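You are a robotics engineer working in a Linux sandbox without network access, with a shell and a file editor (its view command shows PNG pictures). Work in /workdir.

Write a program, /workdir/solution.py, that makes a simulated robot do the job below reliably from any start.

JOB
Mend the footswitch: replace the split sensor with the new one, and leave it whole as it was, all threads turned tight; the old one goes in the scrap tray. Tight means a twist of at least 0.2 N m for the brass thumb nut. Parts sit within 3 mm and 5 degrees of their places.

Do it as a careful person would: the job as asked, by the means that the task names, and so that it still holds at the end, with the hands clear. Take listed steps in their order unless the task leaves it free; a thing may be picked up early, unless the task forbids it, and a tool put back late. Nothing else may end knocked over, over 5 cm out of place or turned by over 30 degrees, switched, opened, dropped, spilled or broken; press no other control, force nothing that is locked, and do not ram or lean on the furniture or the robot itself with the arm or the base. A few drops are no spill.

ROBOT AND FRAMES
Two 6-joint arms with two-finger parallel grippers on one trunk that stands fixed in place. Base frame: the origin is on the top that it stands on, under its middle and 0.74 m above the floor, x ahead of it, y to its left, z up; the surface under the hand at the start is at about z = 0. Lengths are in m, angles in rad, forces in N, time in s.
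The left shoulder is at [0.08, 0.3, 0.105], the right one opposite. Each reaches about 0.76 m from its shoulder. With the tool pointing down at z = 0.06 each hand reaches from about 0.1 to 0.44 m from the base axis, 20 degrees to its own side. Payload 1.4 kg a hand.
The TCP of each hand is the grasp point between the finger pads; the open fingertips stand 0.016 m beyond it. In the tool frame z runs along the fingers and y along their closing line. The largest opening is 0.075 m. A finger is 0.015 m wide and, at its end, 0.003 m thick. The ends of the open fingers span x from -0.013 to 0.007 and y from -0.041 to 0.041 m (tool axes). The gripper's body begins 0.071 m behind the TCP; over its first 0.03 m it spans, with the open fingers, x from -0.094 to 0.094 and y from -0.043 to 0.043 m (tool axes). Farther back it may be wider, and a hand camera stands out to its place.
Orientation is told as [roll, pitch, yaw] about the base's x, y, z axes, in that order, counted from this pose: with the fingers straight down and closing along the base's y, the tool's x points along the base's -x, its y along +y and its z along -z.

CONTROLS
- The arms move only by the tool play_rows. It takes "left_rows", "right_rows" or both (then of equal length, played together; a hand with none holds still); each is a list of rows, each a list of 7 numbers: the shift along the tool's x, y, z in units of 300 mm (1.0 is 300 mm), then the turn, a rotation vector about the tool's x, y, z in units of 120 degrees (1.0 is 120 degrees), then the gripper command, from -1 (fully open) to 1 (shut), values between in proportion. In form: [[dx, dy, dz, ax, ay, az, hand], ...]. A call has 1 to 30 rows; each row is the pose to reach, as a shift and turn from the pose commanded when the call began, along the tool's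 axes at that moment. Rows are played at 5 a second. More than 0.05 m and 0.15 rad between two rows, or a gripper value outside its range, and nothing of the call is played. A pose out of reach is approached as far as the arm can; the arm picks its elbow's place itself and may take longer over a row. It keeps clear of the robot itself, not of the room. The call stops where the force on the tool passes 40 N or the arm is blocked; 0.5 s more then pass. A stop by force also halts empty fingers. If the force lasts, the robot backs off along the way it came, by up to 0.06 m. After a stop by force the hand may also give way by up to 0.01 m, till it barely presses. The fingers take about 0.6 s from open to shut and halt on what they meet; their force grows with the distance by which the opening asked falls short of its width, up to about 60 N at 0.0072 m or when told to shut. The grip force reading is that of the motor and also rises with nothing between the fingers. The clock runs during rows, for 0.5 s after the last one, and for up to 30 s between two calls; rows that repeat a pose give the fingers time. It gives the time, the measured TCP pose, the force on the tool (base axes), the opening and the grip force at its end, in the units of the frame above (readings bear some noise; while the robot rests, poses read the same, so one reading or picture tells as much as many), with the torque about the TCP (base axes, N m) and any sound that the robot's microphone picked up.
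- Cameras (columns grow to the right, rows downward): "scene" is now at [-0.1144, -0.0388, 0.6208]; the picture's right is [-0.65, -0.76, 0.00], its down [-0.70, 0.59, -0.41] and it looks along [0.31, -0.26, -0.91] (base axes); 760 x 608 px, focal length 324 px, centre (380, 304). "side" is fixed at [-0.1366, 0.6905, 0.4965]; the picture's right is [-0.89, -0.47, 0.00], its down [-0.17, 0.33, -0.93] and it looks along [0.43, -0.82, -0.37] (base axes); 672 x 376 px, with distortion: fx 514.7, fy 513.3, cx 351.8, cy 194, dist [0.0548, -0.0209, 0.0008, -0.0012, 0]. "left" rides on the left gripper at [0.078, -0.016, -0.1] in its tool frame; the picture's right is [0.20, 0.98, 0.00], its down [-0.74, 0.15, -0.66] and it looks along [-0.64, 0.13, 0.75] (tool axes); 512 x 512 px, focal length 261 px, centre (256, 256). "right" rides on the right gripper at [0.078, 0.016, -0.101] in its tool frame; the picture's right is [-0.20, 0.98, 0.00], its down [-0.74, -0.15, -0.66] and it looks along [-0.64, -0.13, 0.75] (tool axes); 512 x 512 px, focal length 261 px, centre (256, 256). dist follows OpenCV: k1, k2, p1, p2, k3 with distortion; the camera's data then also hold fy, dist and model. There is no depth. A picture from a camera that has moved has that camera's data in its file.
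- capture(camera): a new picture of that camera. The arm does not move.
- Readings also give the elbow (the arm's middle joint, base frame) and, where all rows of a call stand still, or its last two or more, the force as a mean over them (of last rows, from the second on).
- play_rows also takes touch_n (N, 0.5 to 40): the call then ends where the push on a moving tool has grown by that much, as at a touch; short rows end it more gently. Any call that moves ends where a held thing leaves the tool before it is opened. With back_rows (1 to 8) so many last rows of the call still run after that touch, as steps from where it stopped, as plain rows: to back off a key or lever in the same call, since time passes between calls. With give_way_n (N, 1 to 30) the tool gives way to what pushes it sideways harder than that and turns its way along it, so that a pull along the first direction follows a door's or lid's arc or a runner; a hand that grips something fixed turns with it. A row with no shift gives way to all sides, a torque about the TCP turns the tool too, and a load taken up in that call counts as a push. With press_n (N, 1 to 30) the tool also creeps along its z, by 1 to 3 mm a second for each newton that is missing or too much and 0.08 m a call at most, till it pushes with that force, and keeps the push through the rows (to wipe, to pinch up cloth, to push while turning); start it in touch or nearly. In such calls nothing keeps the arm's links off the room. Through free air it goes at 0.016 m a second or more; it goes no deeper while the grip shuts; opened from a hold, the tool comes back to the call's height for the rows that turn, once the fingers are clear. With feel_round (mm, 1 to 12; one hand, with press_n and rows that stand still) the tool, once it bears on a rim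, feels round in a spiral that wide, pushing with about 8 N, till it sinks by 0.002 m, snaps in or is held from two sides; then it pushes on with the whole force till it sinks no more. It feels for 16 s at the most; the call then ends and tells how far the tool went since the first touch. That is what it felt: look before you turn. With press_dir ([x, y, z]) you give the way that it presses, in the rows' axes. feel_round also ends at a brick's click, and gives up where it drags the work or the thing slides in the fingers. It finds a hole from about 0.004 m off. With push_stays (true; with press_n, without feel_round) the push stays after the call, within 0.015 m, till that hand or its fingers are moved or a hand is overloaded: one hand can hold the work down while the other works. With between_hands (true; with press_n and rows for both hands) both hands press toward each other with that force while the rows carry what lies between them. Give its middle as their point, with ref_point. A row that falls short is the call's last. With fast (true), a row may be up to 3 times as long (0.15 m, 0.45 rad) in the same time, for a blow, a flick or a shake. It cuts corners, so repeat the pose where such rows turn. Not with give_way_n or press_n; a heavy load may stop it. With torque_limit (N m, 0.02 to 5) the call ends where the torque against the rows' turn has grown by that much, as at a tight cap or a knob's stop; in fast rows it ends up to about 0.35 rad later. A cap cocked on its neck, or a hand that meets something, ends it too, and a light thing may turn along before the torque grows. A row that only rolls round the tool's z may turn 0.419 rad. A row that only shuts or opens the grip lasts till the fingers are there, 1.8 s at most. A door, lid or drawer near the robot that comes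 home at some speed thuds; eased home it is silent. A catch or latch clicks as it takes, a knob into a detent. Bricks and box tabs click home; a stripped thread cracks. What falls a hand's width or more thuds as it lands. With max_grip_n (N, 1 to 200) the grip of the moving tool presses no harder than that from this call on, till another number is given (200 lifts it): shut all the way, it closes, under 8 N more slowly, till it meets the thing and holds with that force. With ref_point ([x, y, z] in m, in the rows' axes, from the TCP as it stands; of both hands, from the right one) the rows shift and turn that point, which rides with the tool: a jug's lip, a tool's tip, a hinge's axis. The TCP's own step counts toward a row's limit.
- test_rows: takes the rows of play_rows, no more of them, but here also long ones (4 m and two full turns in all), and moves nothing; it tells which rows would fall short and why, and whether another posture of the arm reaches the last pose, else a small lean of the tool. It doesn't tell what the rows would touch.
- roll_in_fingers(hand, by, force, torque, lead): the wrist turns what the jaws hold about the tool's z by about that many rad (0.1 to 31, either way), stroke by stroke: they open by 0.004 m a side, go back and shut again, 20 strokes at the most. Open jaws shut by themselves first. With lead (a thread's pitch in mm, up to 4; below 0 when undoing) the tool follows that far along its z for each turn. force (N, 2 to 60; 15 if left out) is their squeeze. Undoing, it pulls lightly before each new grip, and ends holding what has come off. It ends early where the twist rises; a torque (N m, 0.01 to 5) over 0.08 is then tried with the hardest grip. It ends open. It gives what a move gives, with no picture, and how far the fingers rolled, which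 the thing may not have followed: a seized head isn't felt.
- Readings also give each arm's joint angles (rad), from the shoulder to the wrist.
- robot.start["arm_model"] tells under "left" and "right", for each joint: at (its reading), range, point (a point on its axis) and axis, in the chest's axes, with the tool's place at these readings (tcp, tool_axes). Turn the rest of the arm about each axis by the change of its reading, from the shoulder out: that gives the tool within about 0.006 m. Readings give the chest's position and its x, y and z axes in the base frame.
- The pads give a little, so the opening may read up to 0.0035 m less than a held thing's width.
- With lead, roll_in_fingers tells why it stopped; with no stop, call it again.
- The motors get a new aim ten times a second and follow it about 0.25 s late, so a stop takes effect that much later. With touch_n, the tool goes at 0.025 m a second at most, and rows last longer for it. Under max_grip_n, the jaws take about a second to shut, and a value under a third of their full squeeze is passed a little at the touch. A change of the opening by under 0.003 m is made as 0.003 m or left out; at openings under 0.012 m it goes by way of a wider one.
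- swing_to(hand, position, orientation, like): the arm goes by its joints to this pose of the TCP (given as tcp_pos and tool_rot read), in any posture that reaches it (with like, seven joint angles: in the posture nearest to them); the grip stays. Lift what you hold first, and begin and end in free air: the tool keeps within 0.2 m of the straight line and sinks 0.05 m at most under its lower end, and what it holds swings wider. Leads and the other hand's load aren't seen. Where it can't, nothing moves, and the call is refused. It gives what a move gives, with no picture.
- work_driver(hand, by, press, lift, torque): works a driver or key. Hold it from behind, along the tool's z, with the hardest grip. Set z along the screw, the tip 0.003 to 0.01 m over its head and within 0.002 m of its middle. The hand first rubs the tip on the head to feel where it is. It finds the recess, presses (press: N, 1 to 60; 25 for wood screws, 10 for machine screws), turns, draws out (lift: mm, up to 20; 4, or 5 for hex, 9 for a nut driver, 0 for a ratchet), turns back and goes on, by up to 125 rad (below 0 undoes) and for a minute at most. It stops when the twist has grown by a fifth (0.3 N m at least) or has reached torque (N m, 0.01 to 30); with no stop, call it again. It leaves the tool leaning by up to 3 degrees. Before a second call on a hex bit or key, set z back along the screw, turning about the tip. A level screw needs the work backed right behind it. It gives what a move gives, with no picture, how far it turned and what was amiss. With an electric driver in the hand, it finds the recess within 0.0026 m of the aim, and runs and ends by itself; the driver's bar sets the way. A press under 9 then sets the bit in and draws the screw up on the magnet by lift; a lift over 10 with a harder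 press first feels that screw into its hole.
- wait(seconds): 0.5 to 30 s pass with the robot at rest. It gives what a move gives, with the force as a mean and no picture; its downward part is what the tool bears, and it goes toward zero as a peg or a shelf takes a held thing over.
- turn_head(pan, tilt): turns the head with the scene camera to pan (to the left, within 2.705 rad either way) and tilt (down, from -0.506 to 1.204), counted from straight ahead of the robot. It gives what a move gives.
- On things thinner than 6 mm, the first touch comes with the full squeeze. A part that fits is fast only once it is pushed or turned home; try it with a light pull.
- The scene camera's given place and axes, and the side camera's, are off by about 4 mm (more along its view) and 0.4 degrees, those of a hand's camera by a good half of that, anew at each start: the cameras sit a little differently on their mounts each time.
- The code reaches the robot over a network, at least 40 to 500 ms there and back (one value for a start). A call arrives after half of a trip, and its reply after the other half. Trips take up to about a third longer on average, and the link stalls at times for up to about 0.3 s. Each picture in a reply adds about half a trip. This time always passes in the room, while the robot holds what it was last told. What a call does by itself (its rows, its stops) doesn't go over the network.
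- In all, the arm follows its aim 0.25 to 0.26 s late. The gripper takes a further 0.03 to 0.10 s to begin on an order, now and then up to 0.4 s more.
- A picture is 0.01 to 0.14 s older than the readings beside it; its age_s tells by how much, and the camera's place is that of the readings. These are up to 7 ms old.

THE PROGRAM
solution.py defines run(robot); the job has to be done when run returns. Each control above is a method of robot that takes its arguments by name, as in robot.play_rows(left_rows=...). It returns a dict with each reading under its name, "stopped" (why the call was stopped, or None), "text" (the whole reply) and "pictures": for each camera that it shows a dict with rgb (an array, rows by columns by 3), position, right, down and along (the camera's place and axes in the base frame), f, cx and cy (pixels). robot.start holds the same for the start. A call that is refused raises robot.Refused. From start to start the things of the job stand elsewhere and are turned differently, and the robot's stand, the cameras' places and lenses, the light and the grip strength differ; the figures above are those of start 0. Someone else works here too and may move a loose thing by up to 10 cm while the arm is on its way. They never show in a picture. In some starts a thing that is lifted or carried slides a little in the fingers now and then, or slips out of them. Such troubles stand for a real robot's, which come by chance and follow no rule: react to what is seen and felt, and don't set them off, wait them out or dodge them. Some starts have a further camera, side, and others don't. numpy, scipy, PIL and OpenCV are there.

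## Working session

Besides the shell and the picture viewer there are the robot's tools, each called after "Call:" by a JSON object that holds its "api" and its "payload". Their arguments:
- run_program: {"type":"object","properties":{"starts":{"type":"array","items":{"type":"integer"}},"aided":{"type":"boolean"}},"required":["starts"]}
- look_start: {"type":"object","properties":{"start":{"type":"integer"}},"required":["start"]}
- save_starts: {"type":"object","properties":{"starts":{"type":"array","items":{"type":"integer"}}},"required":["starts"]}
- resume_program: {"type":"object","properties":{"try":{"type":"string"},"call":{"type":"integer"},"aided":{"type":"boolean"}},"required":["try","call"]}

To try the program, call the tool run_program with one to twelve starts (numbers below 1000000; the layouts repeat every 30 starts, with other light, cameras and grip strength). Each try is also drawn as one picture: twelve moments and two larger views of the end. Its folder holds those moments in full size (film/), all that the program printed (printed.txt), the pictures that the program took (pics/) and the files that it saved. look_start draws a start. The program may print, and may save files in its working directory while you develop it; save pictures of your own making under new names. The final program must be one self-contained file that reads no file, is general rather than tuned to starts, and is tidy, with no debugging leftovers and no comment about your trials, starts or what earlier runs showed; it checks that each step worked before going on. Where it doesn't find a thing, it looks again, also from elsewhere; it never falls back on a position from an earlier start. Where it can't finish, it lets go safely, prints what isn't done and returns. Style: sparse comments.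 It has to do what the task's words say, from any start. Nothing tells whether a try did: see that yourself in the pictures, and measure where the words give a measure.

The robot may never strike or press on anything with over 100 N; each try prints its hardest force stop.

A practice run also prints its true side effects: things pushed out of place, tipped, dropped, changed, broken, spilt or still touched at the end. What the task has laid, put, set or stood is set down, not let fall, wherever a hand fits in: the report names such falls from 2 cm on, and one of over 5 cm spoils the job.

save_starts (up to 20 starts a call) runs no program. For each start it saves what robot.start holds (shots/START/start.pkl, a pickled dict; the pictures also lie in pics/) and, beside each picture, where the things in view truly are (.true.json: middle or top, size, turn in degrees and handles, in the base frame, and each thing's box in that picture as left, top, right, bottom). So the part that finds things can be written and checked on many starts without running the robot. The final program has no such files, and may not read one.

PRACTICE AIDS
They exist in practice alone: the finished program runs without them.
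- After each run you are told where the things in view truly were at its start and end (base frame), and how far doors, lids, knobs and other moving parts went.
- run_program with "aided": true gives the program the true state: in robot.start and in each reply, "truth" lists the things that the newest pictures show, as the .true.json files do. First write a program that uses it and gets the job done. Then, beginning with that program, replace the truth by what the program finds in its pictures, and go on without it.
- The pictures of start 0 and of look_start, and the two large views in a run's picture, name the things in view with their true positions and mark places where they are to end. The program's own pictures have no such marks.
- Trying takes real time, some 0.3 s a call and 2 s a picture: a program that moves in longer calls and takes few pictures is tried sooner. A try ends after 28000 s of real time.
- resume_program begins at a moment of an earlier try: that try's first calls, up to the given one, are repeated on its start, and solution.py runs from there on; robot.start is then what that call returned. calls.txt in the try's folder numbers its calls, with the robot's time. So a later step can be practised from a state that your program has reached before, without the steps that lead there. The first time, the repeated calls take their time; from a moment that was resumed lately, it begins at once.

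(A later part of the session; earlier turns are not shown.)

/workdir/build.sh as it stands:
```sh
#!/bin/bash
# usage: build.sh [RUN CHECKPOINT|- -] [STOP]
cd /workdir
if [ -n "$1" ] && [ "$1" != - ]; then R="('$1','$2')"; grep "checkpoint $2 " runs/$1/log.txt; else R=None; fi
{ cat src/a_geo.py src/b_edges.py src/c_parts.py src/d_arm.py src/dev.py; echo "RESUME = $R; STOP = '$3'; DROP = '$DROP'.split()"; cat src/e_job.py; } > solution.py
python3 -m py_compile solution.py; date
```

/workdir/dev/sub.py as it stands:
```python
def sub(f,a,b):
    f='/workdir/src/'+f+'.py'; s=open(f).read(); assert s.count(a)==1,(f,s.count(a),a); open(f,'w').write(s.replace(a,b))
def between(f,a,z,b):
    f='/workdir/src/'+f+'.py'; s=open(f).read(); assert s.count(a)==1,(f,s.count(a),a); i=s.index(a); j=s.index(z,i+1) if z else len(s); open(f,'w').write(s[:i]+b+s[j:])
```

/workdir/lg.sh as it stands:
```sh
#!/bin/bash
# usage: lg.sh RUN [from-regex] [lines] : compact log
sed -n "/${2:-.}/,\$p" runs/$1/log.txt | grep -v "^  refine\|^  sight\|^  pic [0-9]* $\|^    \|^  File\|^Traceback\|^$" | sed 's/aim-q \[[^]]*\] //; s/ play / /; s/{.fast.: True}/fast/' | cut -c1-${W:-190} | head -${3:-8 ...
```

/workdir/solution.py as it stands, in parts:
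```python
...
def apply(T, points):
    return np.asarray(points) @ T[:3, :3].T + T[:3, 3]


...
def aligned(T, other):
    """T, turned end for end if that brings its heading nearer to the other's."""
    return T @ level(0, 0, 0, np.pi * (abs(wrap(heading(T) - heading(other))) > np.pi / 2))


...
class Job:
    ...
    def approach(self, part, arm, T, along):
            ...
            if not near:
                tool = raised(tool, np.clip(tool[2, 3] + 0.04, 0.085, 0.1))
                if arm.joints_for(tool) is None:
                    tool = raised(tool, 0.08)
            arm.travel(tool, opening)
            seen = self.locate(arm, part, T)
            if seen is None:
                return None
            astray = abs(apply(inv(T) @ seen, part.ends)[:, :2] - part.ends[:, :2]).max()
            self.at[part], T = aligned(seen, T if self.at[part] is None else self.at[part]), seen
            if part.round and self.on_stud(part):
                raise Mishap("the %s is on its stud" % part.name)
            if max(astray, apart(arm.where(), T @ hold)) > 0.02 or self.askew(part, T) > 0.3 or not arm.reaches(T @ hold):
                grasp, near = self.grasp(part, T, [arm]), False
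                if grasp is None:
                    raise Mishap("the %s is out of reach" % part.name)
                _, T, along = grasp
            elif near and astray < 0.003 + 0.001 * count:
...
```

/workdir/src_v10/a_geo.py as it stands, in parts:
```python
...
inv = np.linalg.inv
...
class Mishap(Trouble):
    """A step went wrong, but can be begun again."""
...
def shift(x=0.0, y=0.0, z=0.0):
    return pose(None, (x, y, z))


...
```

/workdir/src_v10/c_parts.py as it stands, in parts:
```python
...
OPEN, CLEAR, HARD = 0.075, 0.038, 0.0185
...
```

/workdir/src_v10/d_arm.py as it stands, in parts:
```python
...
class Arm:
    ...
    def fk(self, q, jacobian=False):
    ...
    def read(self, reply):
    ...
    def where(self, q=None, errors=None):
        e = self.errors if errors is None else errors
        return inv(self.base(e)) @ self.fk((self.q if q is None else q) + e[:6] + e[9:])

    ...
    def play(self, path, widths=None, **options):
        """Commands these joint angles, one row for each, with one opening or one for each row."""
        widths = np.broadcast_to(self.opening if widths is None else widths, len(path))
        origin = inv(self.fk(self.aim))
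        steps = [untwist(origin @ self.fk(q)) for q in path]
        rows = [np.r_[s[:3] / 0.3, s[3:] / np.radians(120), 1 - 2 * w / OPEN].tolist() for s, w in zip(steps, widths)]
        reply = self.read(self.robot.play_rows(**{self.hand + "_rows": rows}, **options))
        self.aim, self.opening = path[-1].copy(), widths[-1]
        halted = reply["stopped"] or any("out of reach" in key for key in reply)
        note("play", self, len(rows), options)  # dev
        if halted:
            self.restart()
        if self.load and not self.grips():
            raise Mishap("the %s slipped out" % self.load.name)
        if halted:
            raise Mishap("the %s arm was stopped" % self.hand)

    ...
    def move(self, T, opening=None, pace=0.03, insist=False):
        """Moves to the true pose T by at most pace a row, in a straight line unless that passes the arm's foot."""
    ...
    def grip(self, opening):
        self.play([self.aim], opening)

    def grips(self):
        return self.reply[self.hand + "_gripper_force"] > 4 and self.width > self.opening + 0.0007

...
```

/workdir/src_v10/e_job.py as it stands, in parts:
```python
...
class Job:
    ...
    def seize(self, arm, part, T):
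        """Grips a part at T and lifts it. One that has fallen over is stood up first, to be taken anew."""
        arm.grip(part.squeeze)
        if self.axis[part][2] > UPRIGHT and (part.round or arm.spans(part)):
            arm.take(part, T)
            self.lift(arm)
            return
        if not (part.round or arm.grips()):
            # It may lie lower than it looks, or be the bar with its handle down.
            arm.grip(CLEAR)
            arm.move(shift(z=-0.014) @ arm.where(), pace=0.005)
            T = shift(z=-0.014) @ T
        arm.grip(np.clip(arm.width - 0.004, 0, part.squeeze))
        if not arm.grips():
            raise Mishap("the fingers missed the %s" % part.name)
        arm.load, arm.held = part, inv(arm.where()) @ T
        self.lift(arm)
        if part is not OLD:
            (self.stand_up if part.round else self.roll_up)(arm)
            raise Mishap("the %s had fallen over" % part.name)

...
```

```bash
cd /workdir && grep -n -B7 "MISHAP the left arm was stopped" runs/042_start108/log.txt | grep -v "refine\|sight" | cut -c1-330 | head -40
```

```text
4141-  616s play l 3  [52.2 253.3 19.7|-0.4 0.3 -89.1] aim-q [ -7.   5.   8. -11.  -8. -10.] w43.8 F [-0.2, 0.3, 0.9] M -0.04 G 0.0  
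4142-  617s play l 1  [52.9 253.3 18.3|-0.2 0.1 -89.1] aim-q [-4.  4.  4. -0. -7. -7.] w15.6 F [0.6, -0.6, 2.0] M -0.02 G 5.5  
4143-  618s play l 1  [52.9 253.1 18.3|-0.2 0.1 -89.1] aim-q [-5.  4.  4. -0. -7. -8.] w37.6 F [0.1, -0.3, 0.3] M 0.0 G 0.1  
4144-  620s play l 3  [51.9 252.5 11.1|-0.7 0.3 -89.1] aim-q [ -0.  16.  29. -45.   3.  -0.] w37.4 F [-1.0, -0.8, 11.0] M -0.06 G 0.0  
4145-  622s play l 1  [49.5 253.3 11.6|-1.1 0.7 -88.9] aim-q [ -1.  19.  29. -55.  -1.  -5.] w14.5 F [0.1, 0.6, -0.2] M -0.01 G 54.8 stopped in row 1 (left hand): the held thing left the tool; the commanded pose is now the measured one ['stopped in row 1 (left hand): the held thing left the tool; the commanded pose is now the me
4146-  623s play l 0 restart [49.5 253.3 11.7|-1.1 0.7 -88.9] aim-q [-1.  0.  0. -0. -0. -1.] w14.5 F [0.1, -0.2, -0.9] M 0.01 G 54.9  
4147:MISHAP the left arm was stopped
--
4177-  spot new sensor [49.9 253.8 0.0|0.0 0.0 0.0] 0.74
4179-  gold [6.43 4.82]
4181-  635s play l 2  [48.6 255.1 19.7|-0.1 0.0 -88.7] aim-q [ 2.  3. 10. -6. -0.  1.] w44.4 F [-1.6, -0.6, 0.9] M 0.03 G 0.0  
4182-  636s play l 1  [49.2 255.2 18.6|-0.2 0.0 -88.6] aim-q [ 3. -4. 11. -1. -0.  0.] w14.3 F [0.1, -0.3, 2.4] M 0.01 G 52.7 stopped in row 1 (left hand): the held thing left the tool; the commanded pose is now the measured one ['stopped in row 1 (left hand): the held thing left the tool; the commanded pose is now the measured 
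4183-  637s play l 0 restart [49.3 255.1 18.7|-0.2 0.2 -88.7] aim-q [-3. -0.  0. -0. -2. -1.] w14.3 F [-0.3, -0.2, 0.8] M -0.01 G 53.4  
4184:MISHAP the left arm was stopped
--
4214-  spot new sensor [49.4 253.4 0.0|0.0 0.0 0.0] 0.73
4216-  gold [6.07 5.52]
4218-  648s play l 2  [46.4 254.4 18.0|-0.4 -0.0 -88.6] aim-q [ 5.  4.  3. -3.  2.  8.] w44.2 F [1.2, 0.2, -0.2] M -0.01 G 0.1  
4219-  650s play l 1  [46.5 254.5 17.1|-0.2 -0.0 -88.7] aim-q [ 6.  6. -2.  4.  1. 10.] w14.5 F [0.4, 0.3, 0.4] M -0.01 G 54.3 stopped in row 1 (left hand): the held thing left the tool; the commanded pose is now the measured one ['stopped in row 1 (left hand): the held thing left the tool; the commanded pose is now the measured
4220-  651s play l 0 restart [46.5 254.7 17.2|-0.2 -0.0 -88.7] aim-q [ 1.  0.  0. -1.  0.  1.] w14.5 F [0.4, -0.9, 0.0] M -0.02 G 54.7  
4221:MISHAP the left arm was stopped
--
4251-  spot new sensor [46.5 253.4 -0.0|0.0 0.0 0.0] 0.7
4253-  gold [6.   5.73]
4255-  661s play l 2  [42.0 254.7 18.4|-0.3 0.2 -89.6] aim-q [-5. 12. -2. -5.  2.  1.] w44.4 F [0.7, -1.3, 0.7] M 0.0 G 0.0  
4256-  662s play l 1  [43.0 255.3 17.8|-0.0 0.2 -89.4] aim-q [-2. 10. -3.  2.  1.  3.] w14.3 F [-0.8, 0.2, 1.3] M 0.05 G 53.1 stopped in row 1 (left hand): the held thing left the tool; the commanded pose is now the measured one ['stopped in row 1 (left hand): the held thing left the tool; the commanded pose is now the measured 
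4257-  664s play l 0 restart [43.2 254.8 17.9|0.1 0.2 -89.6] aim-q [-3.  1. -1.  1. -0. -1.] w14.3 F [-0.6, -0.1, 1.1] M 0.0 G 53.4 stopped (left hand): the held thing left the tool; the commanded pose is now the measured one ['stopped (left hand): the held thing left the tool; the commanded pose is now the measured one']
4258:MISHAP the left arm was stopped
--
4288-  spot new sensor [42.7 253.7 -0.0|0.0 0.0 0.0] 0.76
4290-  gold [6.01 5.63]
4292-  674s play l 3  [40.3 254.2 19.2|-0.4 0.1 -89.3] aim-q [-6.  3.  8. -8. -5. -5.] w44.2 F [0.7, -0.8, 1.1] M 0.03 G 0.0  
4293-  676s play l 1  [40.9 253.8 18.0|-0.2 -0.1 -89.3] aim-q [-5.  2.  5. -0. -2. -4.] w14.3 F [1.4, 0.0, 1.2] M 0.01 G 53.3 stopped in row 1 (left hand): the held thing left the tool; the commanded pose is now the measured one ['stopped in row 1 (left hand): the held thing left the tool; the commanded pose is now the measured 
4294-  676s play l 0 restart [40.9 253.9 18.0|-0.2 -0.1 -89.3] aim-q [ 1.  0. -0. -0.  0.  1.] w14.3 F [-0.5, -0.5, 0.0] M 0.02 G 53.3  
4295:MISHAP the left arm was stopped
```

```bash
cd /workdir && python3 - <<'E'
exec(open('/workdir/dev/sub.py').read())
sub('e_job','''        if not (part.round or arm.grips()):
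            # It may lie lower than it looks, or be the bar with its handle down.
            arm.grip(CLEAR)
            arm.move(shift(z=-0.014) @ arm.where(), pace=0.005)
            T = shift(z=-0.014) @ T
        arm.grip(np.clip(arm.width - 0.004, 0, part.squeeze))
        if not arm.grips():
''','''        arm.clench()
        if not (part.round or arm.grips()):
            # It may lie lower than it looks, or be the bar with its handle down.
            arm.grip(CLEAR)
            arm.move(shift(z=-0.014) @ arm.where(), pace=0.005)
            T = shift(z=-0.014) @ T
            arm.grip(part.squeeze)
            arm.clench()
        if not arm.grips():
''')
sub('d_arm','''    def grips(self):
''','''    def clench(self):
        """Makes the grip firm on a thing that is thinner than was thought."""
        self.grip(np.clip(self.width - 0.004, 0, self.opening))

    def grips(self):
''')
sub('d_arm','''        origin = inv(self.fk(self.aim))
''','''        origin, moves = inv(self.fk(self.aim)), any((q != self.aim).any() for q in path)
''')
sub('d_arm','''        if halted:
            raise Mishap("the %s arm was stopped" % self.hand)
''','''        if halted and moves:
            raise Mishap("the %s arm was stopped" % self.hand)
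''')
E
grep -n "stopped in row\|force" runs/042_start138/log.txt | grep -v "held thing" | cut -c1-300; W=200 ./lg.sh 042_start138 "DROP split" 400 | grep -v "^  spot\|^  gold" | head -120
```

```text
1242:  326s play l 1  [150.1 247.5 31.5|0.8 0.4 -94.0] aim-q [ -7.  23.  13. -12.  -8.  -4.] w14.8 F [0.5, 1.1, 0.8] M 0.03 G 0.1 stopped in row 1 (left hand): the force on the tool passed its limit at 40 N (the readings are from after the stop); the commanded pose is now the measured one ['stops so
DROP split sensor [-1.0 -59.1 50.3|0.1 0.4 0.8]
  480s r 3  [-2.2 -86.1 68.8|0.2 0.2 91.5] w28.4 F [1.5, 2.2, 0.4] M -0.05 G 0.2  ['stops so far: 1, the hardest at 40 N']
MISHAP the split sensor slipped out
ening, pace=0.03 if apart(self.where(), T) > 0.008 else 0.015)
<run_path>.Mishap: the split sensor slipped out
  481s l 1  [74.2 305.9 124.9|0.1 0.2 17.2] w37.4 F [-1.4, -0.6, -0.9] M -0.01 G 0.1  ['stops so far: 1, the hardest at 40 N']
  481s r 1  [-2.4 -87.2 67.8|0.4 0.4 91.4] w41.4 F [-0.3, 1.7, 0.4] M -0.03 G 0.1  ['stops so far: 1, the hardest at 40 N']
  482s r 1  [-3.6 -87.7 78.5|0.5 0.8 91.6] w41.4 F [0.3, -1.8, -1.9] M 0.0 G 0.1  ['stops so far: 1, the hardest at 40 N']
  484s r 1  [-5.6 -61.4 87.5|-0.1 -0.4 91.1] w44.6 F [-0.5, -1.5, -0.5] M -0.04 G 0.1  ['stops so far: 1, the hardest at 40 N']
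  pic 62 split sensor [0.207, 0.042, 0.027] yaw -90.0 tilt 6 z [0.011, 0.044]
  split [1.3 -14.8 20.9|3.0 -3.3 -179.7] 0.62
  496s r 2  [-1.0 -17.2 90.8|-0.2 2.9 90.8] w44.6 F [-1.7, -3.7, -1.7] M 0.01 G 0.1  ['stops so far: 1, the hardest at 40 N']
  pic 63 split sensor [0.207, 0.042, 0.027] yaw -90.0 tilt 6 z [0.011, 0.044]
  split [0.1 -8.0 32.2|7.2 7.7 -179.3] 0.76
  505s r 1  [-1.0 -33.4 78.4|-0.1 7.1 89.6] w44.6 F [0.1, -0.7, -0.2] M 0.02 G 0.0  ['stops so far: 1, the hardest at 40 N']
  pic 64 split sensor [0.207, 0.042, 0.027] yaw -90.0 tilt 6 z [0.011, 0.044]
  split [-0.3 -6.5 30.0|-34.7 -77.3 33.8] 0.68
  516s r 1  [-0.7 -50.1 96.3|0.3 7.6 89.7] w44.6 F [0.4, 3.7, 1.1] M -0.03 G 0.1  ['stops so far: 1, the hardest at 40 N']
  pic 65 split sensor [0.207, 0.042, 0.027] yaw -90.0 tilt 6 z [0.011, 0.044]
  split [-0.1 -15.9 33.2|9.6 5.1 -179.6] 0.72
  526s r 1  [-0.4 -58.8 76.9|0.0 9.5 89.5] w44.6 F [-0.2, 2.7, 1.4] M 0.0 G 0.1  ['stops so far: 1, the hardest at 40 N']
  527s r 1  [-2.1 -59.3 70.0|0.1 9.6 89.7] w44.6 F [0.6, 0.9, 0.4] M -0.01 G 0.1  ['stops so far: 1, the hardest at 40 N']
  pic 66 split sensor [0.207, 0.042, 0.027] yaw -90.0 tilt 6 z [0.011, 0.044]
  split [0.1 -14.0 27.7|-8.9 -0.4 -0.6] 0.8
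  537s r 1  [-1.0 -58.1 78.7|0.2 9.1 89.2] w44.6 F [0.4, 1.6, -0.3] M 0.0 G 0.0  ['stops so far: 1, the hardest at 40 N']
  pic 67 split sensor [0.207, 0.042, 0.027] yaw -90.0 tilt 6 z [0.011, 0.044]
  split [0.4 -14.0 26.8|-8.1 0.7 -0.6] 0.8
  549s r 2  [0.0 -58.1 97.2|0.3 8.3 89.8] w44.6 F [-1.2, -2.1, -1.4] M 0.01 G 0.1  ['stops so far: 1, the hardest at 40 N']
  pic 68 split sensor [0.207, 0.042, 0.027] yaw -90.0 tilt 6 z [0.011, 0.044]
  split [0.3 -14.0 26.9|-6.9 0.6 -0.3] 0.76
  558s r 2  [0.1 -37.4 80.6|-0.1 6.5 89.9] w44.6 F [-0.9, -2.1, -0.4] M 0.02 G 0.1  ['stops so far: 1, the hardest at 40 N']
  pic 69 split sensor [0.207, 0.042, 0.027] yaw -90.0 tilt 6 z [0.011, 0.044]
  560s r 3  [1.0 -44.0 46.9|0.2 0.4 90.1] w44.6 F [-0.4, 0.5, 0.2] M -0.03 G 0.0  ['stops so far: 1, the hardest at 40 N']
  pic 70 split sensor [0.207, 0.042, 0.027] yaw -90.0 tilt 6 z [0.011, 0.044]
  split [-2.9 -51.4 48.6|81.7 -83.3 98.2] 0.62
  569s r 4  [-4.5 -50.2 100.6|-0.1 6.5 90.1] w44.6 F [-1.1, -3.0, -1.2] M 0.02 G 0.0  ['stops so far: 1, the hardest at 40 N']
  pic 71 split sensor [0.207, 0.042, 0.027] yaw -90.0 tilt 6 z [0.011, 0.044]
  split [-3.2 -54.1 56.1|-80.2 -84.0 80.1] 0.74
  580s r 1  [-6.5 -24.4 91.8|-0.1 0.3 90.1] w44.6 F [0.4, 1.4, 1.5] M -0.02 G 0.1  ['stops so far: 1, the hardest at 40 N']
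  pic 72 split sensor [0.207, 0.042, 0.027] yaw -90.0 tilt 6 z [0.011, 0.044]
  split [-3.7 -52.8 55.3|-88.7 83.3 -89.0] 0.66
  590s r 1  [-3.2 -49.8 104.4|-0.1 6.3 90.1] w44.6 F [-1.5, -2.4, -0.7] M -0.02 G 0.1  ['stops so far: 1, the hardest at 40 N']
  pic 73 split sensor [0.207, 0.042, 0.027] yaw -90.0 tilt 6 z [0.011, 0.044]
  split [0.6 -13.9 25.4|5.2 -1.6 179.9] 0.69
  599s r 1  [1.0 -38.3 99.5|0.3 5.1 90.0] w44.6 F [-1.3, -3.4, -1.3] M -0.01 G 0.1  ['stops so far: 1, the hardest at 40 N']
  pic 74 split sensor [0.207, 0.042, 0.027] yaw -90.0 tilt 6 z [0.011, 0.044]
  split [0.5 -14.7 25.7|4.6 -1.7 179.9] 0.81
  609s r 3  [-0.5 -39.3 58.6|0.0 4.8 90.0] w44.6 F [1.1, 3.3, 1.3] M -0.04 G 0.0  ['stops so far: 1, the hardest at 40 N']
  pic 75 split sensor [0.207, 0.042, 0.027] yaw -90.0 tilt 6 z [0.011, 0.044]
  split [0.7 -14.2 25.7|-7.0 1.4 -0.5] 0.75
  619s r 2  [-0.4 -38.9 80.8|-0.3 6.7 89.9] w44.6 F [0.7, -0.6, -0.6] M 0.02 G 0.0  ['stops so far: 1, the hardest at 40 N']
  pic 76 split sensor [0.207, 0.042, 0.027] yaw -90.0 tilt 6 z [0.011, 0.044]
  split [0.4 -15.4 26.8|-7.5 1.1 -0.4] 0.67
  627s r 1  [0.7 -39.5 81.3|-0.0 7.3 89.6] w44.6 F [-1.6, -3.7, -1.5] M 0.03 G 0.0  ['stops so far: 1, the hardest at 40 N']
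  pic 77 split sensor [0.207, 0.042, 0.027] yaw -90.0 tilt 6 z [0.011, 0.044]
  split [0.4 -15.4 27.0|-7.8 0.8 -0.5] 0.72
  636s r 1  [-0.1 -39.3 81.6|0.1 7.8 89.7] w44.6 F [-1.0, -1.5, -0.7] M 0.02 G 0.0  ['stops so far: 1, the hardest at 40 N']
  pic 78 split sensor [0.207, 0.042, 0.027] yaw -90.0 tilt 6 z [0.011, 0.044]
  split [0.4 -15.5 27.2|-7.9 0.6 -0.4] 0.7
  645s r 1  [-0.4 -38.7 81.2|0.1 7.8 89.8] w44.6 F [-0.1, -1.0, -0.1] M -0.02 G 0.0  ['stops so far: 1, the hardest at 40 N']
  pic 79 split sensor [0.207, 0.042, 0.027] yaw -90.0 tilt 6 z [0.011, 0.044]
  split [0.3 -15.6 27.8|-8.2 0.4 -0.4] 0.74
  654s r 1  [0.0 -39.0 81.4|0.1 7.8 89.6] w44.6 F [-0.7, -1.7, -0.9] M 0.02 G 0.0  ['stops so far: 1, the hardest at 40 N']
  pic 80 split sensor [0.207, 0.042, 0.027] yaw -90.0 tilt 6 z [0.011, 0.044]
  split [0.4 -15.6 27.5|-8.0 0.7 -0.5] 0.7
  665s r 1  [0.1 -38.9 81.2|0.1 7.8 89.7] w44.6 F [-1.6, -1.0, -0.1] M 0.0 G 0.0  ['stops so far: 1, the hardest at 40 N']
  pic 81 split sensor [0.207, 0.042, 0.027] yaw -90.0 tilt 6 z [0.011, 0.044]
  split [0.5 -15.4 26.0|7.1 -1.5 179.7] 0.72
  674s r 2  [-7.1 -24.9 90.6|0.1 0.2 90.3] w44.6 F [1.2, 0.2, 0.1] M 0.02 G 0.1  ['stops so far: 1, the hardest at 40 N']
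  pic 82 split sensor [0.207, 0.042, 0.027] yaw -90.0 tilt 6 z [0.011, 0.044]
  split [0.5 -15.4 26.3|-7.4 0.7 -0.5] 0.75
  683s r 2  [0.6 -40.2 81.5|-0.1 7.1 89.4] w44.6 F [-2.1, -4.2, -0.5] M 0.03 G 0.1  ['stops so far: 1, the hardest at 40 N']
  pic 83 split sensor [0.207, 0.042, 0.027] yaw -90.0 tilt 6 z [0.011, 0.044]
  split [0.5 -15.3 26.3|-7.3 1.3 -0.5] 0.7
  694s r 1  [0.8 -38.2 80.8|-0.0 7.0 89.6] w44.6 F [-0.2, -0.2, 0.2] M -0.02 G 0.1  ['stops so far: 1, the hardest at 40 N']
  pic 84 split sensor [0.207, 0.042, 0.027] yaw -90.0 tilt 6 z [0.011, 0.044]
  split [0.5 -15.4 26.8|-7.6 1.3 -0.4] 0.74
  702s r 1  [-0.2 -38.6 80.9|0.0 7.5 89.7] w44.6 F [-0.2, 0.2, 0.7] M 0.04 G 0.0  ['stops so far: 1, the hardest at 40 N']
  pic 85 split sensor [0.207, 0.042, 0.027] yaw -90.0 tilt 6 z [0.011, 0.044]
  split [0.3 -15.4 27.4|-8.1 0.6 -0.5] 0.74
  711s r 1  [-0.5 -38.8 79.6|-0.2 8.1 89.4] w44.6 F [-0.9, -3.0, -0.7] M -0.01 G 0.0  ['stops so far: 1, the hardest at 40 N']
  pic 86 split sensor [0.207, 0.042, 0.027] yaw -90.0 tilt 6 z [0.011, 0.044]
  split [0.4 -15.4 26.5|-7.5 0.9 -0.4] 0.72
  721s r 1  [0.1 -40.1 77.0|0.3 7.9 89.9] w44.6 F [1.5, 4.5, 0.8] M -0.02 G 0.1  ['stops so far: 1, the hardest at 40 N']
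  pic 87 split sensor [0.207, 0.042, 0.027] yaw -90.0 tilt 6 z [0.011, 0.044]
  split [0.5 -15.2 26.7|7.5 -1.1 179.5] 0.74
  730s r 2  [-0.6 -39.6 60.4|0.0 7.5 89.6] w44.6 F [-1.2, -2.7, 0.4] M 0.01 G 0.1  ['stops so far: 1, the hardest at 40 N']
  pic 88 split sensor [0.207, 0.042, 0.027] yaw -90.0 tilt 6 z [0.011, 0.044]
  split [0.5 -15.1 26.6|-7.6 0.5 -0.4] 0.75
  739s r 2  [-0.2 -38.2 78.4|0.1 7.7 90.0] w44.6 F [-0.7, -0.8, -0.9] M -0.01 G 0.1  ['stops so far: 1, the hardest at 40 N']
  pic 89 split sensor [0.207, 0.042, 0.027] yaw -90.0 tilt 6 z [0.011, 0.044]
  743s r 3  [1.0 -42.8 45.7|0.1 -1.4 90.6] w44.6 F [1.0, 3.5, 0.2] M -0.03 G 0.0  ['stops so far: 1, the hardest at 40 N']
  pic 90 split sensor [0.207, 0.042, 0.027] yaw -90.0 tilt 6 z [0.011, 0.044]
  split [0.7 -9.8 25.5|7.6 -0.9 179.4] 0.81
  750s r 2  [-0.6 -33.8 41.1|-0.3 7.6 90.0] w44.6 F [-1.1, -3.7, -0.9] M -0.02 G 0.1  ['stops so far: 1, the hardest at 40 N']
  752s r 1  [-0.2 -32.1 42.1|-0.1 7.6 89.5] w18.7 F [-0.4, -1.7, 0.0] M 0.03 G 33.5  ['stops so far: 1, the hardest at 40 N']
  pic 91 split sensor [0.208, 0.042, 0.027] yaw -90.0 tilt 6 z [0.011, 0.044]
  held [0.0 -24.8 1.8|-0.1 0.0 180.0] 0.21 [1.9 -10.9 17.6|-7.6 0.0 -0.7]
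  753s r 2  [1.6 -32.8 48.4|0.2 7.8 89.4] w18.7 F [-0.7, -2.2, -1.7] M 0.02 G 33.2  ['stops so far: 1, the hardest at 40 N']
  755s r 5  [2.0 -33.2 80.1|0.1 7.7 89.1] w18.7 F [0.3, 0.5, -1.3] M 0.03 G 33.0  ['stops so far: 1, the hardest at 40 N']
  pic 92 split sensor [0.208, 0.042, 0.065] yaw -90.0 tilt 7 z [0.048, 0.082]
  held [0.0 -24.8 1.8|-0.1 0.0 180.0] 0.26 [2.1 -10.9 55.3|-7.7 0.2 -0.9]
  758s r 9  [-2.4 -286.3 81.5|-0.0 0.1 94.0] w18.7 F [0.4, 2.2, -0.3] M -0.04 G 33.6  ['stops so far: 1, the hardest at 40 N']
  758s r 1  [-3.7 -286.3 68.0|0.3 0.2 94.1] w18.7 F [-0.3, -0.3, -1.3] M 0.01 G 33.5  ['stops so far: 1, the hardest at 40 N']
  pic 93 split sensor [0.204, -0.212, 0.058] yaw -85.0 tilt 1 z [0.049, 0.067]
  held [0.0 -24.8 1.8|-0.1 0.0 180.0] 0.34 [-5.5 -261.6 46.7|-0.2 0.3 4.1]
  761s r 3  [-5.1 -283.2 32.3|0.5 0.5 90.3] w18.7 F [-0.1, 0.0, 0.0] M -0.02 G 33.5  ['stops so far: 1, the hardest at 40 N']
  762s r 1  [-5.8 -281.7 26.7|0.4 0.2 90.2] w18.7 F [-0.5, -0.2, 1.0] M 0.01 G 32.7  ['stops so far: 1, the hardest at 40 N']
  762s r 1  [-4.6 -282.3 23.2|0.2 0.2 89.8] w18.7 F [-0.8, 1.6, 2.7] M -0.01 G 33.1  ['stops so far: 1, the hardest at 40 N']
  763s r 1  [-4.6 -282.0 22.0|0.4 0.4 89.9] w18.4 F [-1.2, 1.1, 8.3] M -0.01 G 32.8  ['stops so far: 1, the hardest at 40 N']
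  764s r 1  [-5.2 -281.7 18.5|0.1 0.4 90.2] w32.4 F [0.0, 0.3, 2.6] M 0.02 G 0.0  ['stops so far: 1, the hardest at 40 N']
  766s r 6  [-4.6 -282.9 80.1|0.1 0.5 90.2] w32.4 F [-0.1, -1.1, 0.2] M 0.01 G 0.1  ['stops so far: 1, the hardest at 40 N']
=== checkpoint scrap call 334 sim 766.2 real 2007
  775s r 17  [53.3 -429.2 123.9|-0.1 0.3 -18.4] w32.4 F [-0.5, 1.0, -1.3] M -0.01 G 0.0  ['stops so far: 1, the hardest at 40 N']
  776s l 3  [53.7 355.1 84.8|0.1 0.1 38.1] w43.6 F [-0.3, -0.3, 0.2] M -0.04 G 0.0  ['stops so far: 1, the hardest at 40 N']
  779s l 1  [39.3 355.3 78.3|-0.1 0.2 37.2] w43.6 F [2.6, 1.2, 1.2] M 0.02 G 0.1  ['stops so far: 1, the hardest at 40 N']
  780s l 3  [39.1 355.6 37.6|0.1 0.0 36.8] w43.6 F [-0.1, -0.1, 1.3] M 0.02 G 0.0  ['stops so far: 1, the hardest at 40 N']
  783s l 3  [40.0 353.3 19.9|-0.1 0.4 36.5] w43.6 F [-0.9, 0.1, 0.5] M 0.01 G 0.0  ['stops so far: 1, the hardest at 40 N']
  784s l 1  [40.7 353.3 19.5|-0.2 0.3 36.4] w18.4 F [1.0, 1.5, 2.2] M -0.02 G 35.8  ['stops so far: 1, the hardest at 40 N']
  pic 97 sensor [0.249, 0.412, 0.008] yaw 37.0 tilt 1 z [0.0, 0.017]
```

```bash
cd /workdir && python3 - <<'E'
exec(open('/workdir/dev/sub.py').read())
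sub('e_job','''            astray = abs(apply(inv(T) @ seen, part.ends)[:, :2] - part.ends[:, :2]).max()
''','''            seen = aligned(seen, T)
            astray = abs(apply(inv(T) @ seen, part.ends)[:, :2] - part.ends[:, :2]).max()
''')
E
DROP="bar sensor" ./build.sh - - && grep -n "^RESUME" solution.py
```

```text
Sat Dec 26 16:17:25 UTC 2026
943:RESUME = None; STOP = ''; DROP = 'bar sensor'.split()
```

Call:
{"api": "run_program", "payload": {"starts": [108,138,178,160], "aided": true}}

```text
start 108: the program ran to its end; ended at 1449 s after 674 calls; force stops 1, the hardest at 40 N; side effects: none; picture: runs/043_start108/film.png
truly, at the start (base frame, m): sensor middle [0.249, 0.412, 0.008], turned 37.0 degrees; red pressure bar middle [0.207, 0.06, 0.037], turned -90.0 degrees; brass thumb nut middle [0.207, 0.157, 0.039], turned -90.0 degrees; brass thumb nut middle [0.207, -0.037, 0.039], turned -90.0 degrees; split sensor middle [0.207, 0.06, 0.019], turned -90.0 degrees; scrap tray top [0.204, -0.195, 0.004], turned -88.0 degrees; footswitch leaflet middle [0.433, -0.245, 0.133], turned -75.0 degrees; teal t-shirt middle [0.48, 0.184, 0.046], its own corners (two of the hem, then the upper outer ends) [[0.579, 0.141, 0.002], [0.547, 0.16, 0.002], [0.577, 0.223, 0.031], [0.576, 0.21, 0.004]], the middle of its top edge [0.422, 0.205, 0.079], 13% lying open; scrap tray middle [0.204, -0.195, 0.014], turned -88.0 degrees; blue lead middle [0.294, -0.545, 0.003]; blue jack plug middle [0.167, -0.523, 0.007], turned 94.0 degrees; green lead middle [0.294, 0.57, 0.003]; sensor mount middle [0.207, 0.06, 0.022], turned -90.0 degrees; blue jack plug middle [0.167, -0.567, 0.007], turned -94.0 degrees; green jack plug middle [0.167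, 0.548, 0.007], turned -101.0 degrees; empty drink can middle [0.002, -0.12, 0.058], turned -15.0 degrees
truly, at the end (base frame, m): sensor middle [0.207, 0.06, 0.019], turned -90.0 degrees; red pressure bar middle [0.207, 0.061, 0.037], turned -90.0 degrees; brass thumb nut middle [0.207, 0.157, 0.039], turned -63.0 degrees; brass thumb nut middle [0.207, -0.037, 0.039], turned -143.0 degrees; split sensor middle [0.206, -0.193, 0.014], turned -91.0 degrees; scrap tray top [0.204, -0.196, 0.004], turned -88.0 degrees; footswitch leaflet middle [0.433, -0.245, 0.133], turned -75.0 degrees; blue jack plug middle [0.167, -0.523, 0.007], turned 94.0 degrees; scrap tray middle [0.204, -0.196, 0.014], turned -88.0 degrees; blue lead middle [0.294, -0.545, 0.003]; green lead middle [0.294, 0.57, 0.003]; green jack plug middle [0.167, 0.548, 0.007], turned -101.0 degrees; blue jack plug middle [0.167, -0.567, 0.007], turned -94.0 degrees; teal t-shirt middle [0.479, 0.207, 0.039], its own corners (two of the hem, then the upper outer ends) [[0.579, 0.141, 0.002], [0.547, 0.16, 0.002], [0.58, 0.236, 0.029], [0.58, 0.207, 0.001]], the middle of its top edge [0.411, 0.264, 0.042], 13% lying open; green jack plug middle [0.167, 0.592, 0.007], turned -111.0 degrees; yellow jack plug middle [0.167, 0.618, 0.007], turned -114.0 degrees
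MISHAP the bar slipped out
MISHAP the bar had fallen over
MISHAP the split sensor slipped out
MISHAP the new sensor slipped out
MISHAP the new sensor had fallen over
MISHAP the new sensor had fallen over
MISHAP the new sensor had fallen over
MISHAP the left arm was stopped
MISHAP the new sensor slipped out
MISHAP the new sensor had fallen over
MISHAP the new sensor slipped out
MISHAP the new sensor had fallen over
MISHAP the new sensor had fallen over
MISHAP the bar slipped out
MISHAP the bar slipped out

start 138: the program ran to its end; ended at 832 s after 452 calls; force stops 0; side effects: none; picture: runs/043_start138/film.png
truly, at the start (base frame, m): sensor middle [0.249, 0.412, 0.008], turned 37.0 degrees; red pressure bar middle [0.207, 0.06, 0.037], turned -90.0 degrees; brass thumb nut middle [0.207, 0.157, 0.039], turned -90.0 degrees; brass thumb nut middle [0.207, -0.037, 0.039], turned -90.0 degrees; split sensor middle [0.207, 0.06, 0.019], turned -90.0 degrees; scrap tray top [0.204, -0.195, 0.004], turned -88.0 degrees; footswitch leaflet middle [0.433, -0.245, 0.133], turned -75.0 degrees; teal t-shirt middle [0.48, 0.184, 0.046], its own corners (two of the hem, then the upper outer ends) [[0.579, 0.141, 0.002], [0.547, 0.16, 0.002], [0.577, 0.223, 0.031], [0.576, 0.21, 0.004]], the middle of its top edge [0.422, 0.205, 0.079], 13% lying open; scrap tray middle [0.204, -0.195, 0.014], turned -88.0 degrees; blue lead middle [0.294, -0.545, 0.003]; blue jack plug middle [0.167, -0.523, 0.007], turned 94.0 degrees; green lead middle [0.294, 0.57, 0.003]; sensor mount middle [0.207, 0.06, 0.022], turned -90.0 degrees; blue jack plug middle [0.167, -0.567, 0.007], turned -94.0 degrees; empty drink can middle [0.002, -0.12, 0.058], turned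 -15.0 degrees; green jack plug middle [0.167, 0.548, 0.007], turned -101.0 degrees
truly, at the end (base frame, m): sensor middle [0.206, 0.061, 0.019], turned -90.0 degrees; red pressure bar middle [0.206, 0.061, 0.037], turned -90.0 degrees; brass thumb nut middle [0.207, 0.157, 0.039], turned -67.0 degrees; brass thumb nut middle [0.207, -0.037, 0.039], turned -140.0 degrees; split sensor middle [0.204, -0.2, 0.012], turned -90.0 degrees; scrap tray top [0.203, -0.195, 0.004], turned -88.0 degrees; footswitch leaflet middle [0.433, -0.245, 0.133], turned -76.0 degrees; blue jack plug middle [0.167, -0.523, 0.007], turned 94.0 degrees; blue lead middle [0.294, -0.545, 0.003]; scrap tray middle [0.203, -0.195, 0.014], turned -88.0 degrees; green lead middle [0.294, 0.57, 0.003]; green jack plug middle [0.167, 0.548, 0.007], turned -101.0 degrees; blue jack plug middle [0.167, -0.567, 0.007], turned -94.0 degrees; green jack plug middle [0.167, 0.592, 0.007], turned -111.0 degrees; teal t-shirt middle [0.48, 0.184, 0.046], its own corners (two of the hem, then the upper outer ends) [[0.579, 0.141, 0.002], [0.547, 0.16, 0.002], [0.577, 0.223, 0.031], [0.576, 0.21, 0.004]], the middle of its top edge [0.422, 0.205, 0.079], 13% lying open; yellow jack plug middle [0.167, 0.618, 0.007], turned -114.0 degrees
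MISHAP the bar slipped out
MISHAP the split sensor slipped out
MISHAP the new sensor slipped out
MISHAP the new sensor had fallen over
MISHAP the new sensor had fallen over
MISHAP the bar slipped out

start 178: the program ran to its end; ended at 1095 s after 549 calls; force stops 0; side effects: none; picture: runs/043_start178/film.png
truly, at the start (base frame, m): sensor middle [0.271, 0.031, 0.008], turned -35.0 degrees; red pressure bar middle [0.257, -0.29, 0.037], turned -90.0 degrees; brass thumb nut middle [0.257, -0.193, 0.039], turned -90.0 degrees; brass thumb nut middle [0.257, -0.387, 0.039], turned -90.0 degrees; split sensor middle [0.257, -0.29, 0.019], turned -90.0 degrees; scrap tray top [0.21, -0.554, 0.004], turned -93.0 degrees; yellow lead middle [0.344, 0.29, 0.003]; red lead middle [0.344, 0.36, 0.003]; green lead middle [0.344, 0.22, 0.003]; sensor mount middle [0.257, -0.29, 0.022], turned -90.0 degrees; teal t-shirt middle [0.53, -0.166, 0.046], its own corners (two of the hem, then the upper outer ends) [[0.629, -0.209, 0.002], [0.597, -0.19, 0.002], [0.627, -0.127, 0.031], [0.626, -0.14, 0.004]], the middle of its top edge [0.472, -0.145, 0.079], 13% lying open; yellow jack plug middle [0.217, 0.312, 0.007], turned -96.0 degrees; yellow jack plug middle [0.217, 0.268, 0.007], turned -114.0 degrees; red jack plug middle [0.217, 0.338, 0.007], turned -95.0 degrees; green jack plug middle [0.217, 0.242, 0.007], turned -111.0 degrees; red jack plug middle [0.217, 0.382, 0.007], turned -95.0 degrees
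truly, at the end (base frame, m): sensor middle [0.256, -0.29, 0.019], turned -90.0 degrees; red pressure bar middle [0.256, -0.291, 0.037], turned -90.0 degrees; brass thumb nut middle [0.257, -0.193, 0.039], turned -153.0 degrees; brass thumb nut middle [0.257, -0.387, 0.039], turned -145.0 degrees; split sensor middle [0.198, -0.622, 0.03], turned -85.0 degrees; scrap tray top [0.192, -0.561, 0.004], turned -86.0 degrees; yellow lead middle [0.344, 0.29, 0.003]; sensor mount middle [0.257, -0.29, 0.022], turned -90.0 degrees; red lead middle [0.344, 0.36, 0.003]; green lead middle [0.344, 0.22, 0.003]; yellow jack plug middle [0.217, 0.312, 0.007], turned -96.0 degrees; yellow jack plug middle [0.217, 0.268, 0.007], turned -114.0 degrees; red jack plug middle [0.217, 0.338, 0.007], turned -95.0 degrees; green jack plug middle [0.217, 0.242, 0.007], turned -111.0 degrees; red jack plug middle [0.217, 0.382, 0.007], turned -95.0 degrees; green jack plug middle [0.217, 0.198, 0.007], turned -101.0 degrees
MISHAP the bar slipped out
MISHAP the bar slipped out
MISHAP the bar had fallen over
MISHAP the split sensor slipped out
MISHAP the split sensor slipped out
MISHAP the new sensor slipped out
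MISHAP the new sensor had fallen over
MISHAP the bar slipped out

start 160: the program ran to its end; ended at 689 s after 401 calls; force stops 0; side effects: none; picture: runs/043_start160/film.png
truly, at the start (base frame, m): sensor middle [0.25, 0.032, 0.008], turned -33.0 degrees; red pressure bar middle [0.257, -0.29, 0.037], turned -90.0 degrees; brass thumb nut middle [0.257, -0.193, 0.039], turned -90.0 degrees; brass thumb nut middle [0.257, -0.387, 0.039], turned -90.0 degrees; split sensor middle [0.257, -0.29, 0.019], turned -90.0 degrees; scrap tray top [0.227, -0.577, 0.004], turned -77.0 degrees; yellow lead middle [0.344, 0.29, 0.003]; red lead middle [0.344, 0.36, 0.003]; green lead middle [0.344, 0.22, 0.003]; sensor mount middle [0.257, -0.29, 0.022], turned -90.0 degrees; teal t-shirt middle [0.53, -0.166, 0.046], its own corners (two of the hem, then the upper outer ends) [[0.629, -0.209, 0.002], [0.597, -0.19, 0.002], [0.627, -0.127, 0.031], [0.626, -0.14, 0.004]], the middle of its top edge [0.472, -0.145, 0.079], 13% lying open; yellow jack plug middle [0.217, 0.312, 0.007], turned -96.0 degrees; yellow jack plug middle [0.217, 0.268, 0.007], turned -114.0 degrees; red jack plug middle [0.217, 0.338, 0.007], turned -95.0 degrees; green jack plug middle [0.217, 0.242, 0.007], turned -111.0 degrees; red jack plug middle [0.217, 0.382, 0.007], turned -95.0 degrees
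truly, at the end (base frame, m): sensor middle [0.256, -0.289, 0.019], turned -90.0 degrees; red pressure bar middle [0.256, -0.29, 0.037], turned -90.0 degrees; brass thumb nut middle [0.256, -0.193, 0.039], turned -147.0 degrees; brass thumb nut middle [0.257, -0.387, 0.039], turned -108.0 degrees; split sensor middle [0.225, -0.572, 0.012], turned -74.0 degrees; scrap tray top [0.227, -0.577, 0.004], turned -77.0 degrees; yellow lead middle [0.344, 0.29, 0.003]; red lead middle [0.344, 0.36, 0.003]; sensor mount middle [0.257, -0.29, 0.022], turned -90.0 degrees; green lead middle [0.344, 0.22, 0.003]; yellow jack plug middle [0.217, 0.312, 0.007], turned -96.0 degrees; yellow jack plug middle [0.217, 0.268, 0.007], turned -114.0 degrees; red jack plug middle [0.217, 0.338, 0.007], turned -95.0 degrees; green jack plug middle [0.217, 0.242, 0.007], turned -111.0 degrees; red jack plug middle [0.217, 0.382, 0.007], turned -95.0 degrees; green jack plug middle [0.217, 0.198, 0.007], turned -101.0 degrees
MISHAP the bar slipped out
MISHAP the split sensor slipped out
MISHAP the new sensor slipped out
MISHAP the bar slipped out
```

```bash
cd /workdir; W=200 ./lg.sh 043_start178 "DROP split" 400 | grep -v "^  gold" | sed '/checkpoint scrap/q' | tail -70
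```

```text
  spot split sensor [-34.4 -90.4 14.0|0.0 0.0 176.0] 0.36
  split [-36.2 -25.5 26.3|0.0 -10.7 0.1] 0.71
  574s r 3  [-37.1 -26.2 55.6|-0.5 0.1 -90.1] w43.7 F [0.1, -0.2, 0.5] M -0.03 G 0.1  
  pic 64 split sensor [0.222, -0.38, 0.021] yaw -91.0 tilt 90 z [0.011, 0.031]
  spot split sensor None 0
  spot split sensor [-36.2 -89.5 18.3|0.0 0.0 176.0] 0.01
  spot split sensor [3.8 -77.5 14.0|0.0 0.0 40.0] 0.03
  split [-37.0 -5.5 17.3|0.5 -16.4 -0.1] 0.71
  586s r 3  [-37.2 -25.7 78.1|-0.7 0.4 -90.1] w43.7 F [0.3, -0.3, -0.5] M 0.02 G 0.0  
  587s r 1  [-37.0 -5.4 87.2|0.2 0.7 -90.0] w43.7 F [0.0, -0.5, -1.3] M 0.06 G 0.0  
  pic 65 split sensor [0.222, -0.38, 0.021] yaw -91.0 tilt 90 z [0.011, 0.031]
  spot split sensor None 0
  spot split sensor None 0
  spot split sensor [-35.0 -93.4 14.0|0.0 0.0 176.0] 0.44
  split [-37.2 18.2 18.6|-0.1 -19.1 0.2] 0.73
  603s r 11  [-35.1 -85.6 114.5|-0.0 0.3 -22.1] w74.7 F [-0.8, 1.9, -1.1] M -0.05 G 0.1  
  pic 66 split sensor [0.222, -0.38, 0.021] yaw -91.0 tilt 90 z [0.011, 0.031]
  spot split sensor None 0
  spot split sensor [-36.7 -90.1 14.0|0.0 0.0 0.0] 0.45
  608s r 11  [-36.3 -90.7 92.1|-0.2 -0.1 -89.9] w43.7 F [0.4, -1.0, 0.2] M 0.04 G 0.0  
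  pic 67 split sensor [0.222, -0.38, 0.021] yaw -91.0 tilt 90 z [0.011, 0.031]
  spot split sensor [-36.7 -92.1 14.0|0.0 0.0 176.0] 0.2
  spot split sensor [-36.7 -92.1 14.0|0.0 0.0 176.0] 0.2
  spot split sensor [-34.7 -90.1 14.0|0.0 0.0 176.0] 0.35
  split [-34.4 -75.9 26.5|-50.4 -88.3 49.7] 0.7
  619s r 1  [-35.1 -74.8 79.1|-0.1 -1.3 -90.7] w43.7 F [0.7, -2.6, 0.7] M 0.02 G 0.0  
  620s r 2  [-34.7 -74.9 55.8|-0.2 -1.1 -90.7] w43.7 F [-0.6, -0.4, 0.7] M -0.01 G 0.0  
  pic 68 split sensor [0.222, -0.38, 0.021] yaw -91.0 tilt 90 z [0.011, 0.031]
  spot split sensor [-36.4 -88.1 18.5|0.0 0.0 0.0] 0.04
  spot split sensor [-36.4 -88.1 18.5|0.0 0.0 0.0] 0.04
  spot split sensor [-30.4 -32.1 14.0|0.0 0.0 176.0] 0.09
  split [-35.3 -34.3 25.3|0.2 -5.0 0.1] 0.57
  632s r 2  [-34.1 -75.3 77.4|-0.0 -1.4 -91.0] w43.7 F [1.1, -1.3, 0.3] M 0.0 G 0.0  
  633s r 2  [-36.4 -34.6 94.1|0.1 0.1 -90.1] w43.7 F [0.3, -1.6, 0.0] M 0.04 G 0.1  
  pic 69 split sensor [0.222, -0.38, 0.021] yaw -91.0 tilt 90 z [0.011, 0.031]
  spot split sensor None 0
  spot split sensor [-37.3 -90.2 17.3|0.0 0.0 176.0] 0.09
  spot split sensor [-35.3 -88.2 14.0|0.0 0.0 176.0] 0.37
  split [-36.3 -24.4 24.9|0.1 -11.8 0.1] 0.69
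  647s r 1  [-35.3 -25.0 77.5|0.2 0.1 -90.0] w43.7 F [1.2, -1.0, 0.2] M 0.03 G 0.1  
  648s r 2  [-36.3 -24.6 54.2|-0.5 0.2 -90.1] w43.7 F [-0.1, 0.7, 0.5] M 0.02 G 0.0  
  pic 70 split sensor [0.222, -0.38, 0.021] yaw -91.0 tilt 90 z [0.011, 0.031]
  spot split sensor None 0
  spot split sensor [-36.3 -90.4 16.9|0.0 0.0 176.0] 0.01
  spot split sensor [-80.3 -4.4 14.0|0.0 0.0 56.0] 0.35
  split [-35.3 -23.4 27.2|0.3 -4.5 0.1] 0.71
  657s r 2  [-35.5 -22.8 37.9|-0.3 0.7 -90.0] w43.7 F [0.2, -0.7, 0.2] M 0.04 G 0.0  
  658s r 1  [-36.0 -22.2 36.9|-0.3 0.7 -89.8] w15.7 F [0.7, -1.4, 1.5] M -0.03 G 4.9  
  659s r 1  [-36.0 -22.2 36.9|-0.3 0.7 -89.8] w15.0 F [-0.4, 0.1, 1.7] M 0.01 G 21.6  
  660s r 2  [-36.3 -22.1 45.7|-0.5 0.9 -89.9] w15.0 F [1.2, 0.6, -1.4] M -0.01 G 20.0  
  662s r 4  [-36.3 -21.6 65.5|-0.5 0.6 -89.9] w14.7 F [0.0, -0.7, -0.8] M 0.01 G 21.2  
  pic 71 split sensor [0.22, -0.378, 0.041] yaw -90.0 tilt 90 z [0.031, 0.051]
  held [-2.3 0.5 1.0|0.6 0.2 0.6] 0.37 [-33.8 -22.2 44.6|0.0 0.2 -0.7]
  663s r 1  [-36.3 -21.6 67.1|-0.5 0.7 -90.1] w14.7 F [-0.4, -0.3, -1.8] M 0.01 G 21.1  
  665s r 8  [-56.7 -266.5 67.7|-0.4 0.7 -89.8] w14.7 F [-0.9, 2.4, -1.5] M -0.04 G 21.0  
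  spot mount [-106.0 8.0 0.0|0.0 0.0 44.0] 0.0
  pic 72 split sensor [0.201, -0.621, 0.04] yaw -90.0 tilt 90 z [0.029, 0.051]
  held [-2.3 0.5 1.0|0.6 0.2 0.6] 0.12 [-54.6 -266.7 47.2|0.1 0.2 -0.4]
  spot tray [-64.0 -270.0 0.0|0.0 0.0 4.0] 0.48
  668s r 4  [-65.5 -269.4 42.2|0.5 0.2 -86.0] w14.7 F [1.0, 1.4, 6.2] M -0.13 G 21.4  
  669s r 1  [-64.4 -269.1 41.3|0.3 0.3 -85.7] w14.7 F [0.7, 0.1, 11.6] M -0.09 G 21.7  
  670s r 1  [-65.9 -267.8 28.0|-0.1 0.7 -85.3] w32.8 F [-1.3, 2.5, 0.4] M -0.02 G 0.2  
  672s r 5  [-67.4 -267.6 78.2|0.0 0.8 -85.7] w32.8 F [0.9, 0.1, -0.8] M -0.01 G 0.0  
  spot mount [-54.0 8.0 0.0|0.0 0.0 44.0] 0.0
  pic 73 split sensor [0.198, -0.622, 0.03] yaw -85.0 tilt 90 z [0.004, 0.056]
  spot split sensor None 0
  spot split sensor None 0
  spot split sensor [-32.0 -325.3 14.0|0.0 0.0 36.0] 0.1
  split [-60.5 -253.8 40.7|-9.1 -0.8 4.0] 0.55
=== checkpoint scrap call 254 sim 671.7 real 1443
```

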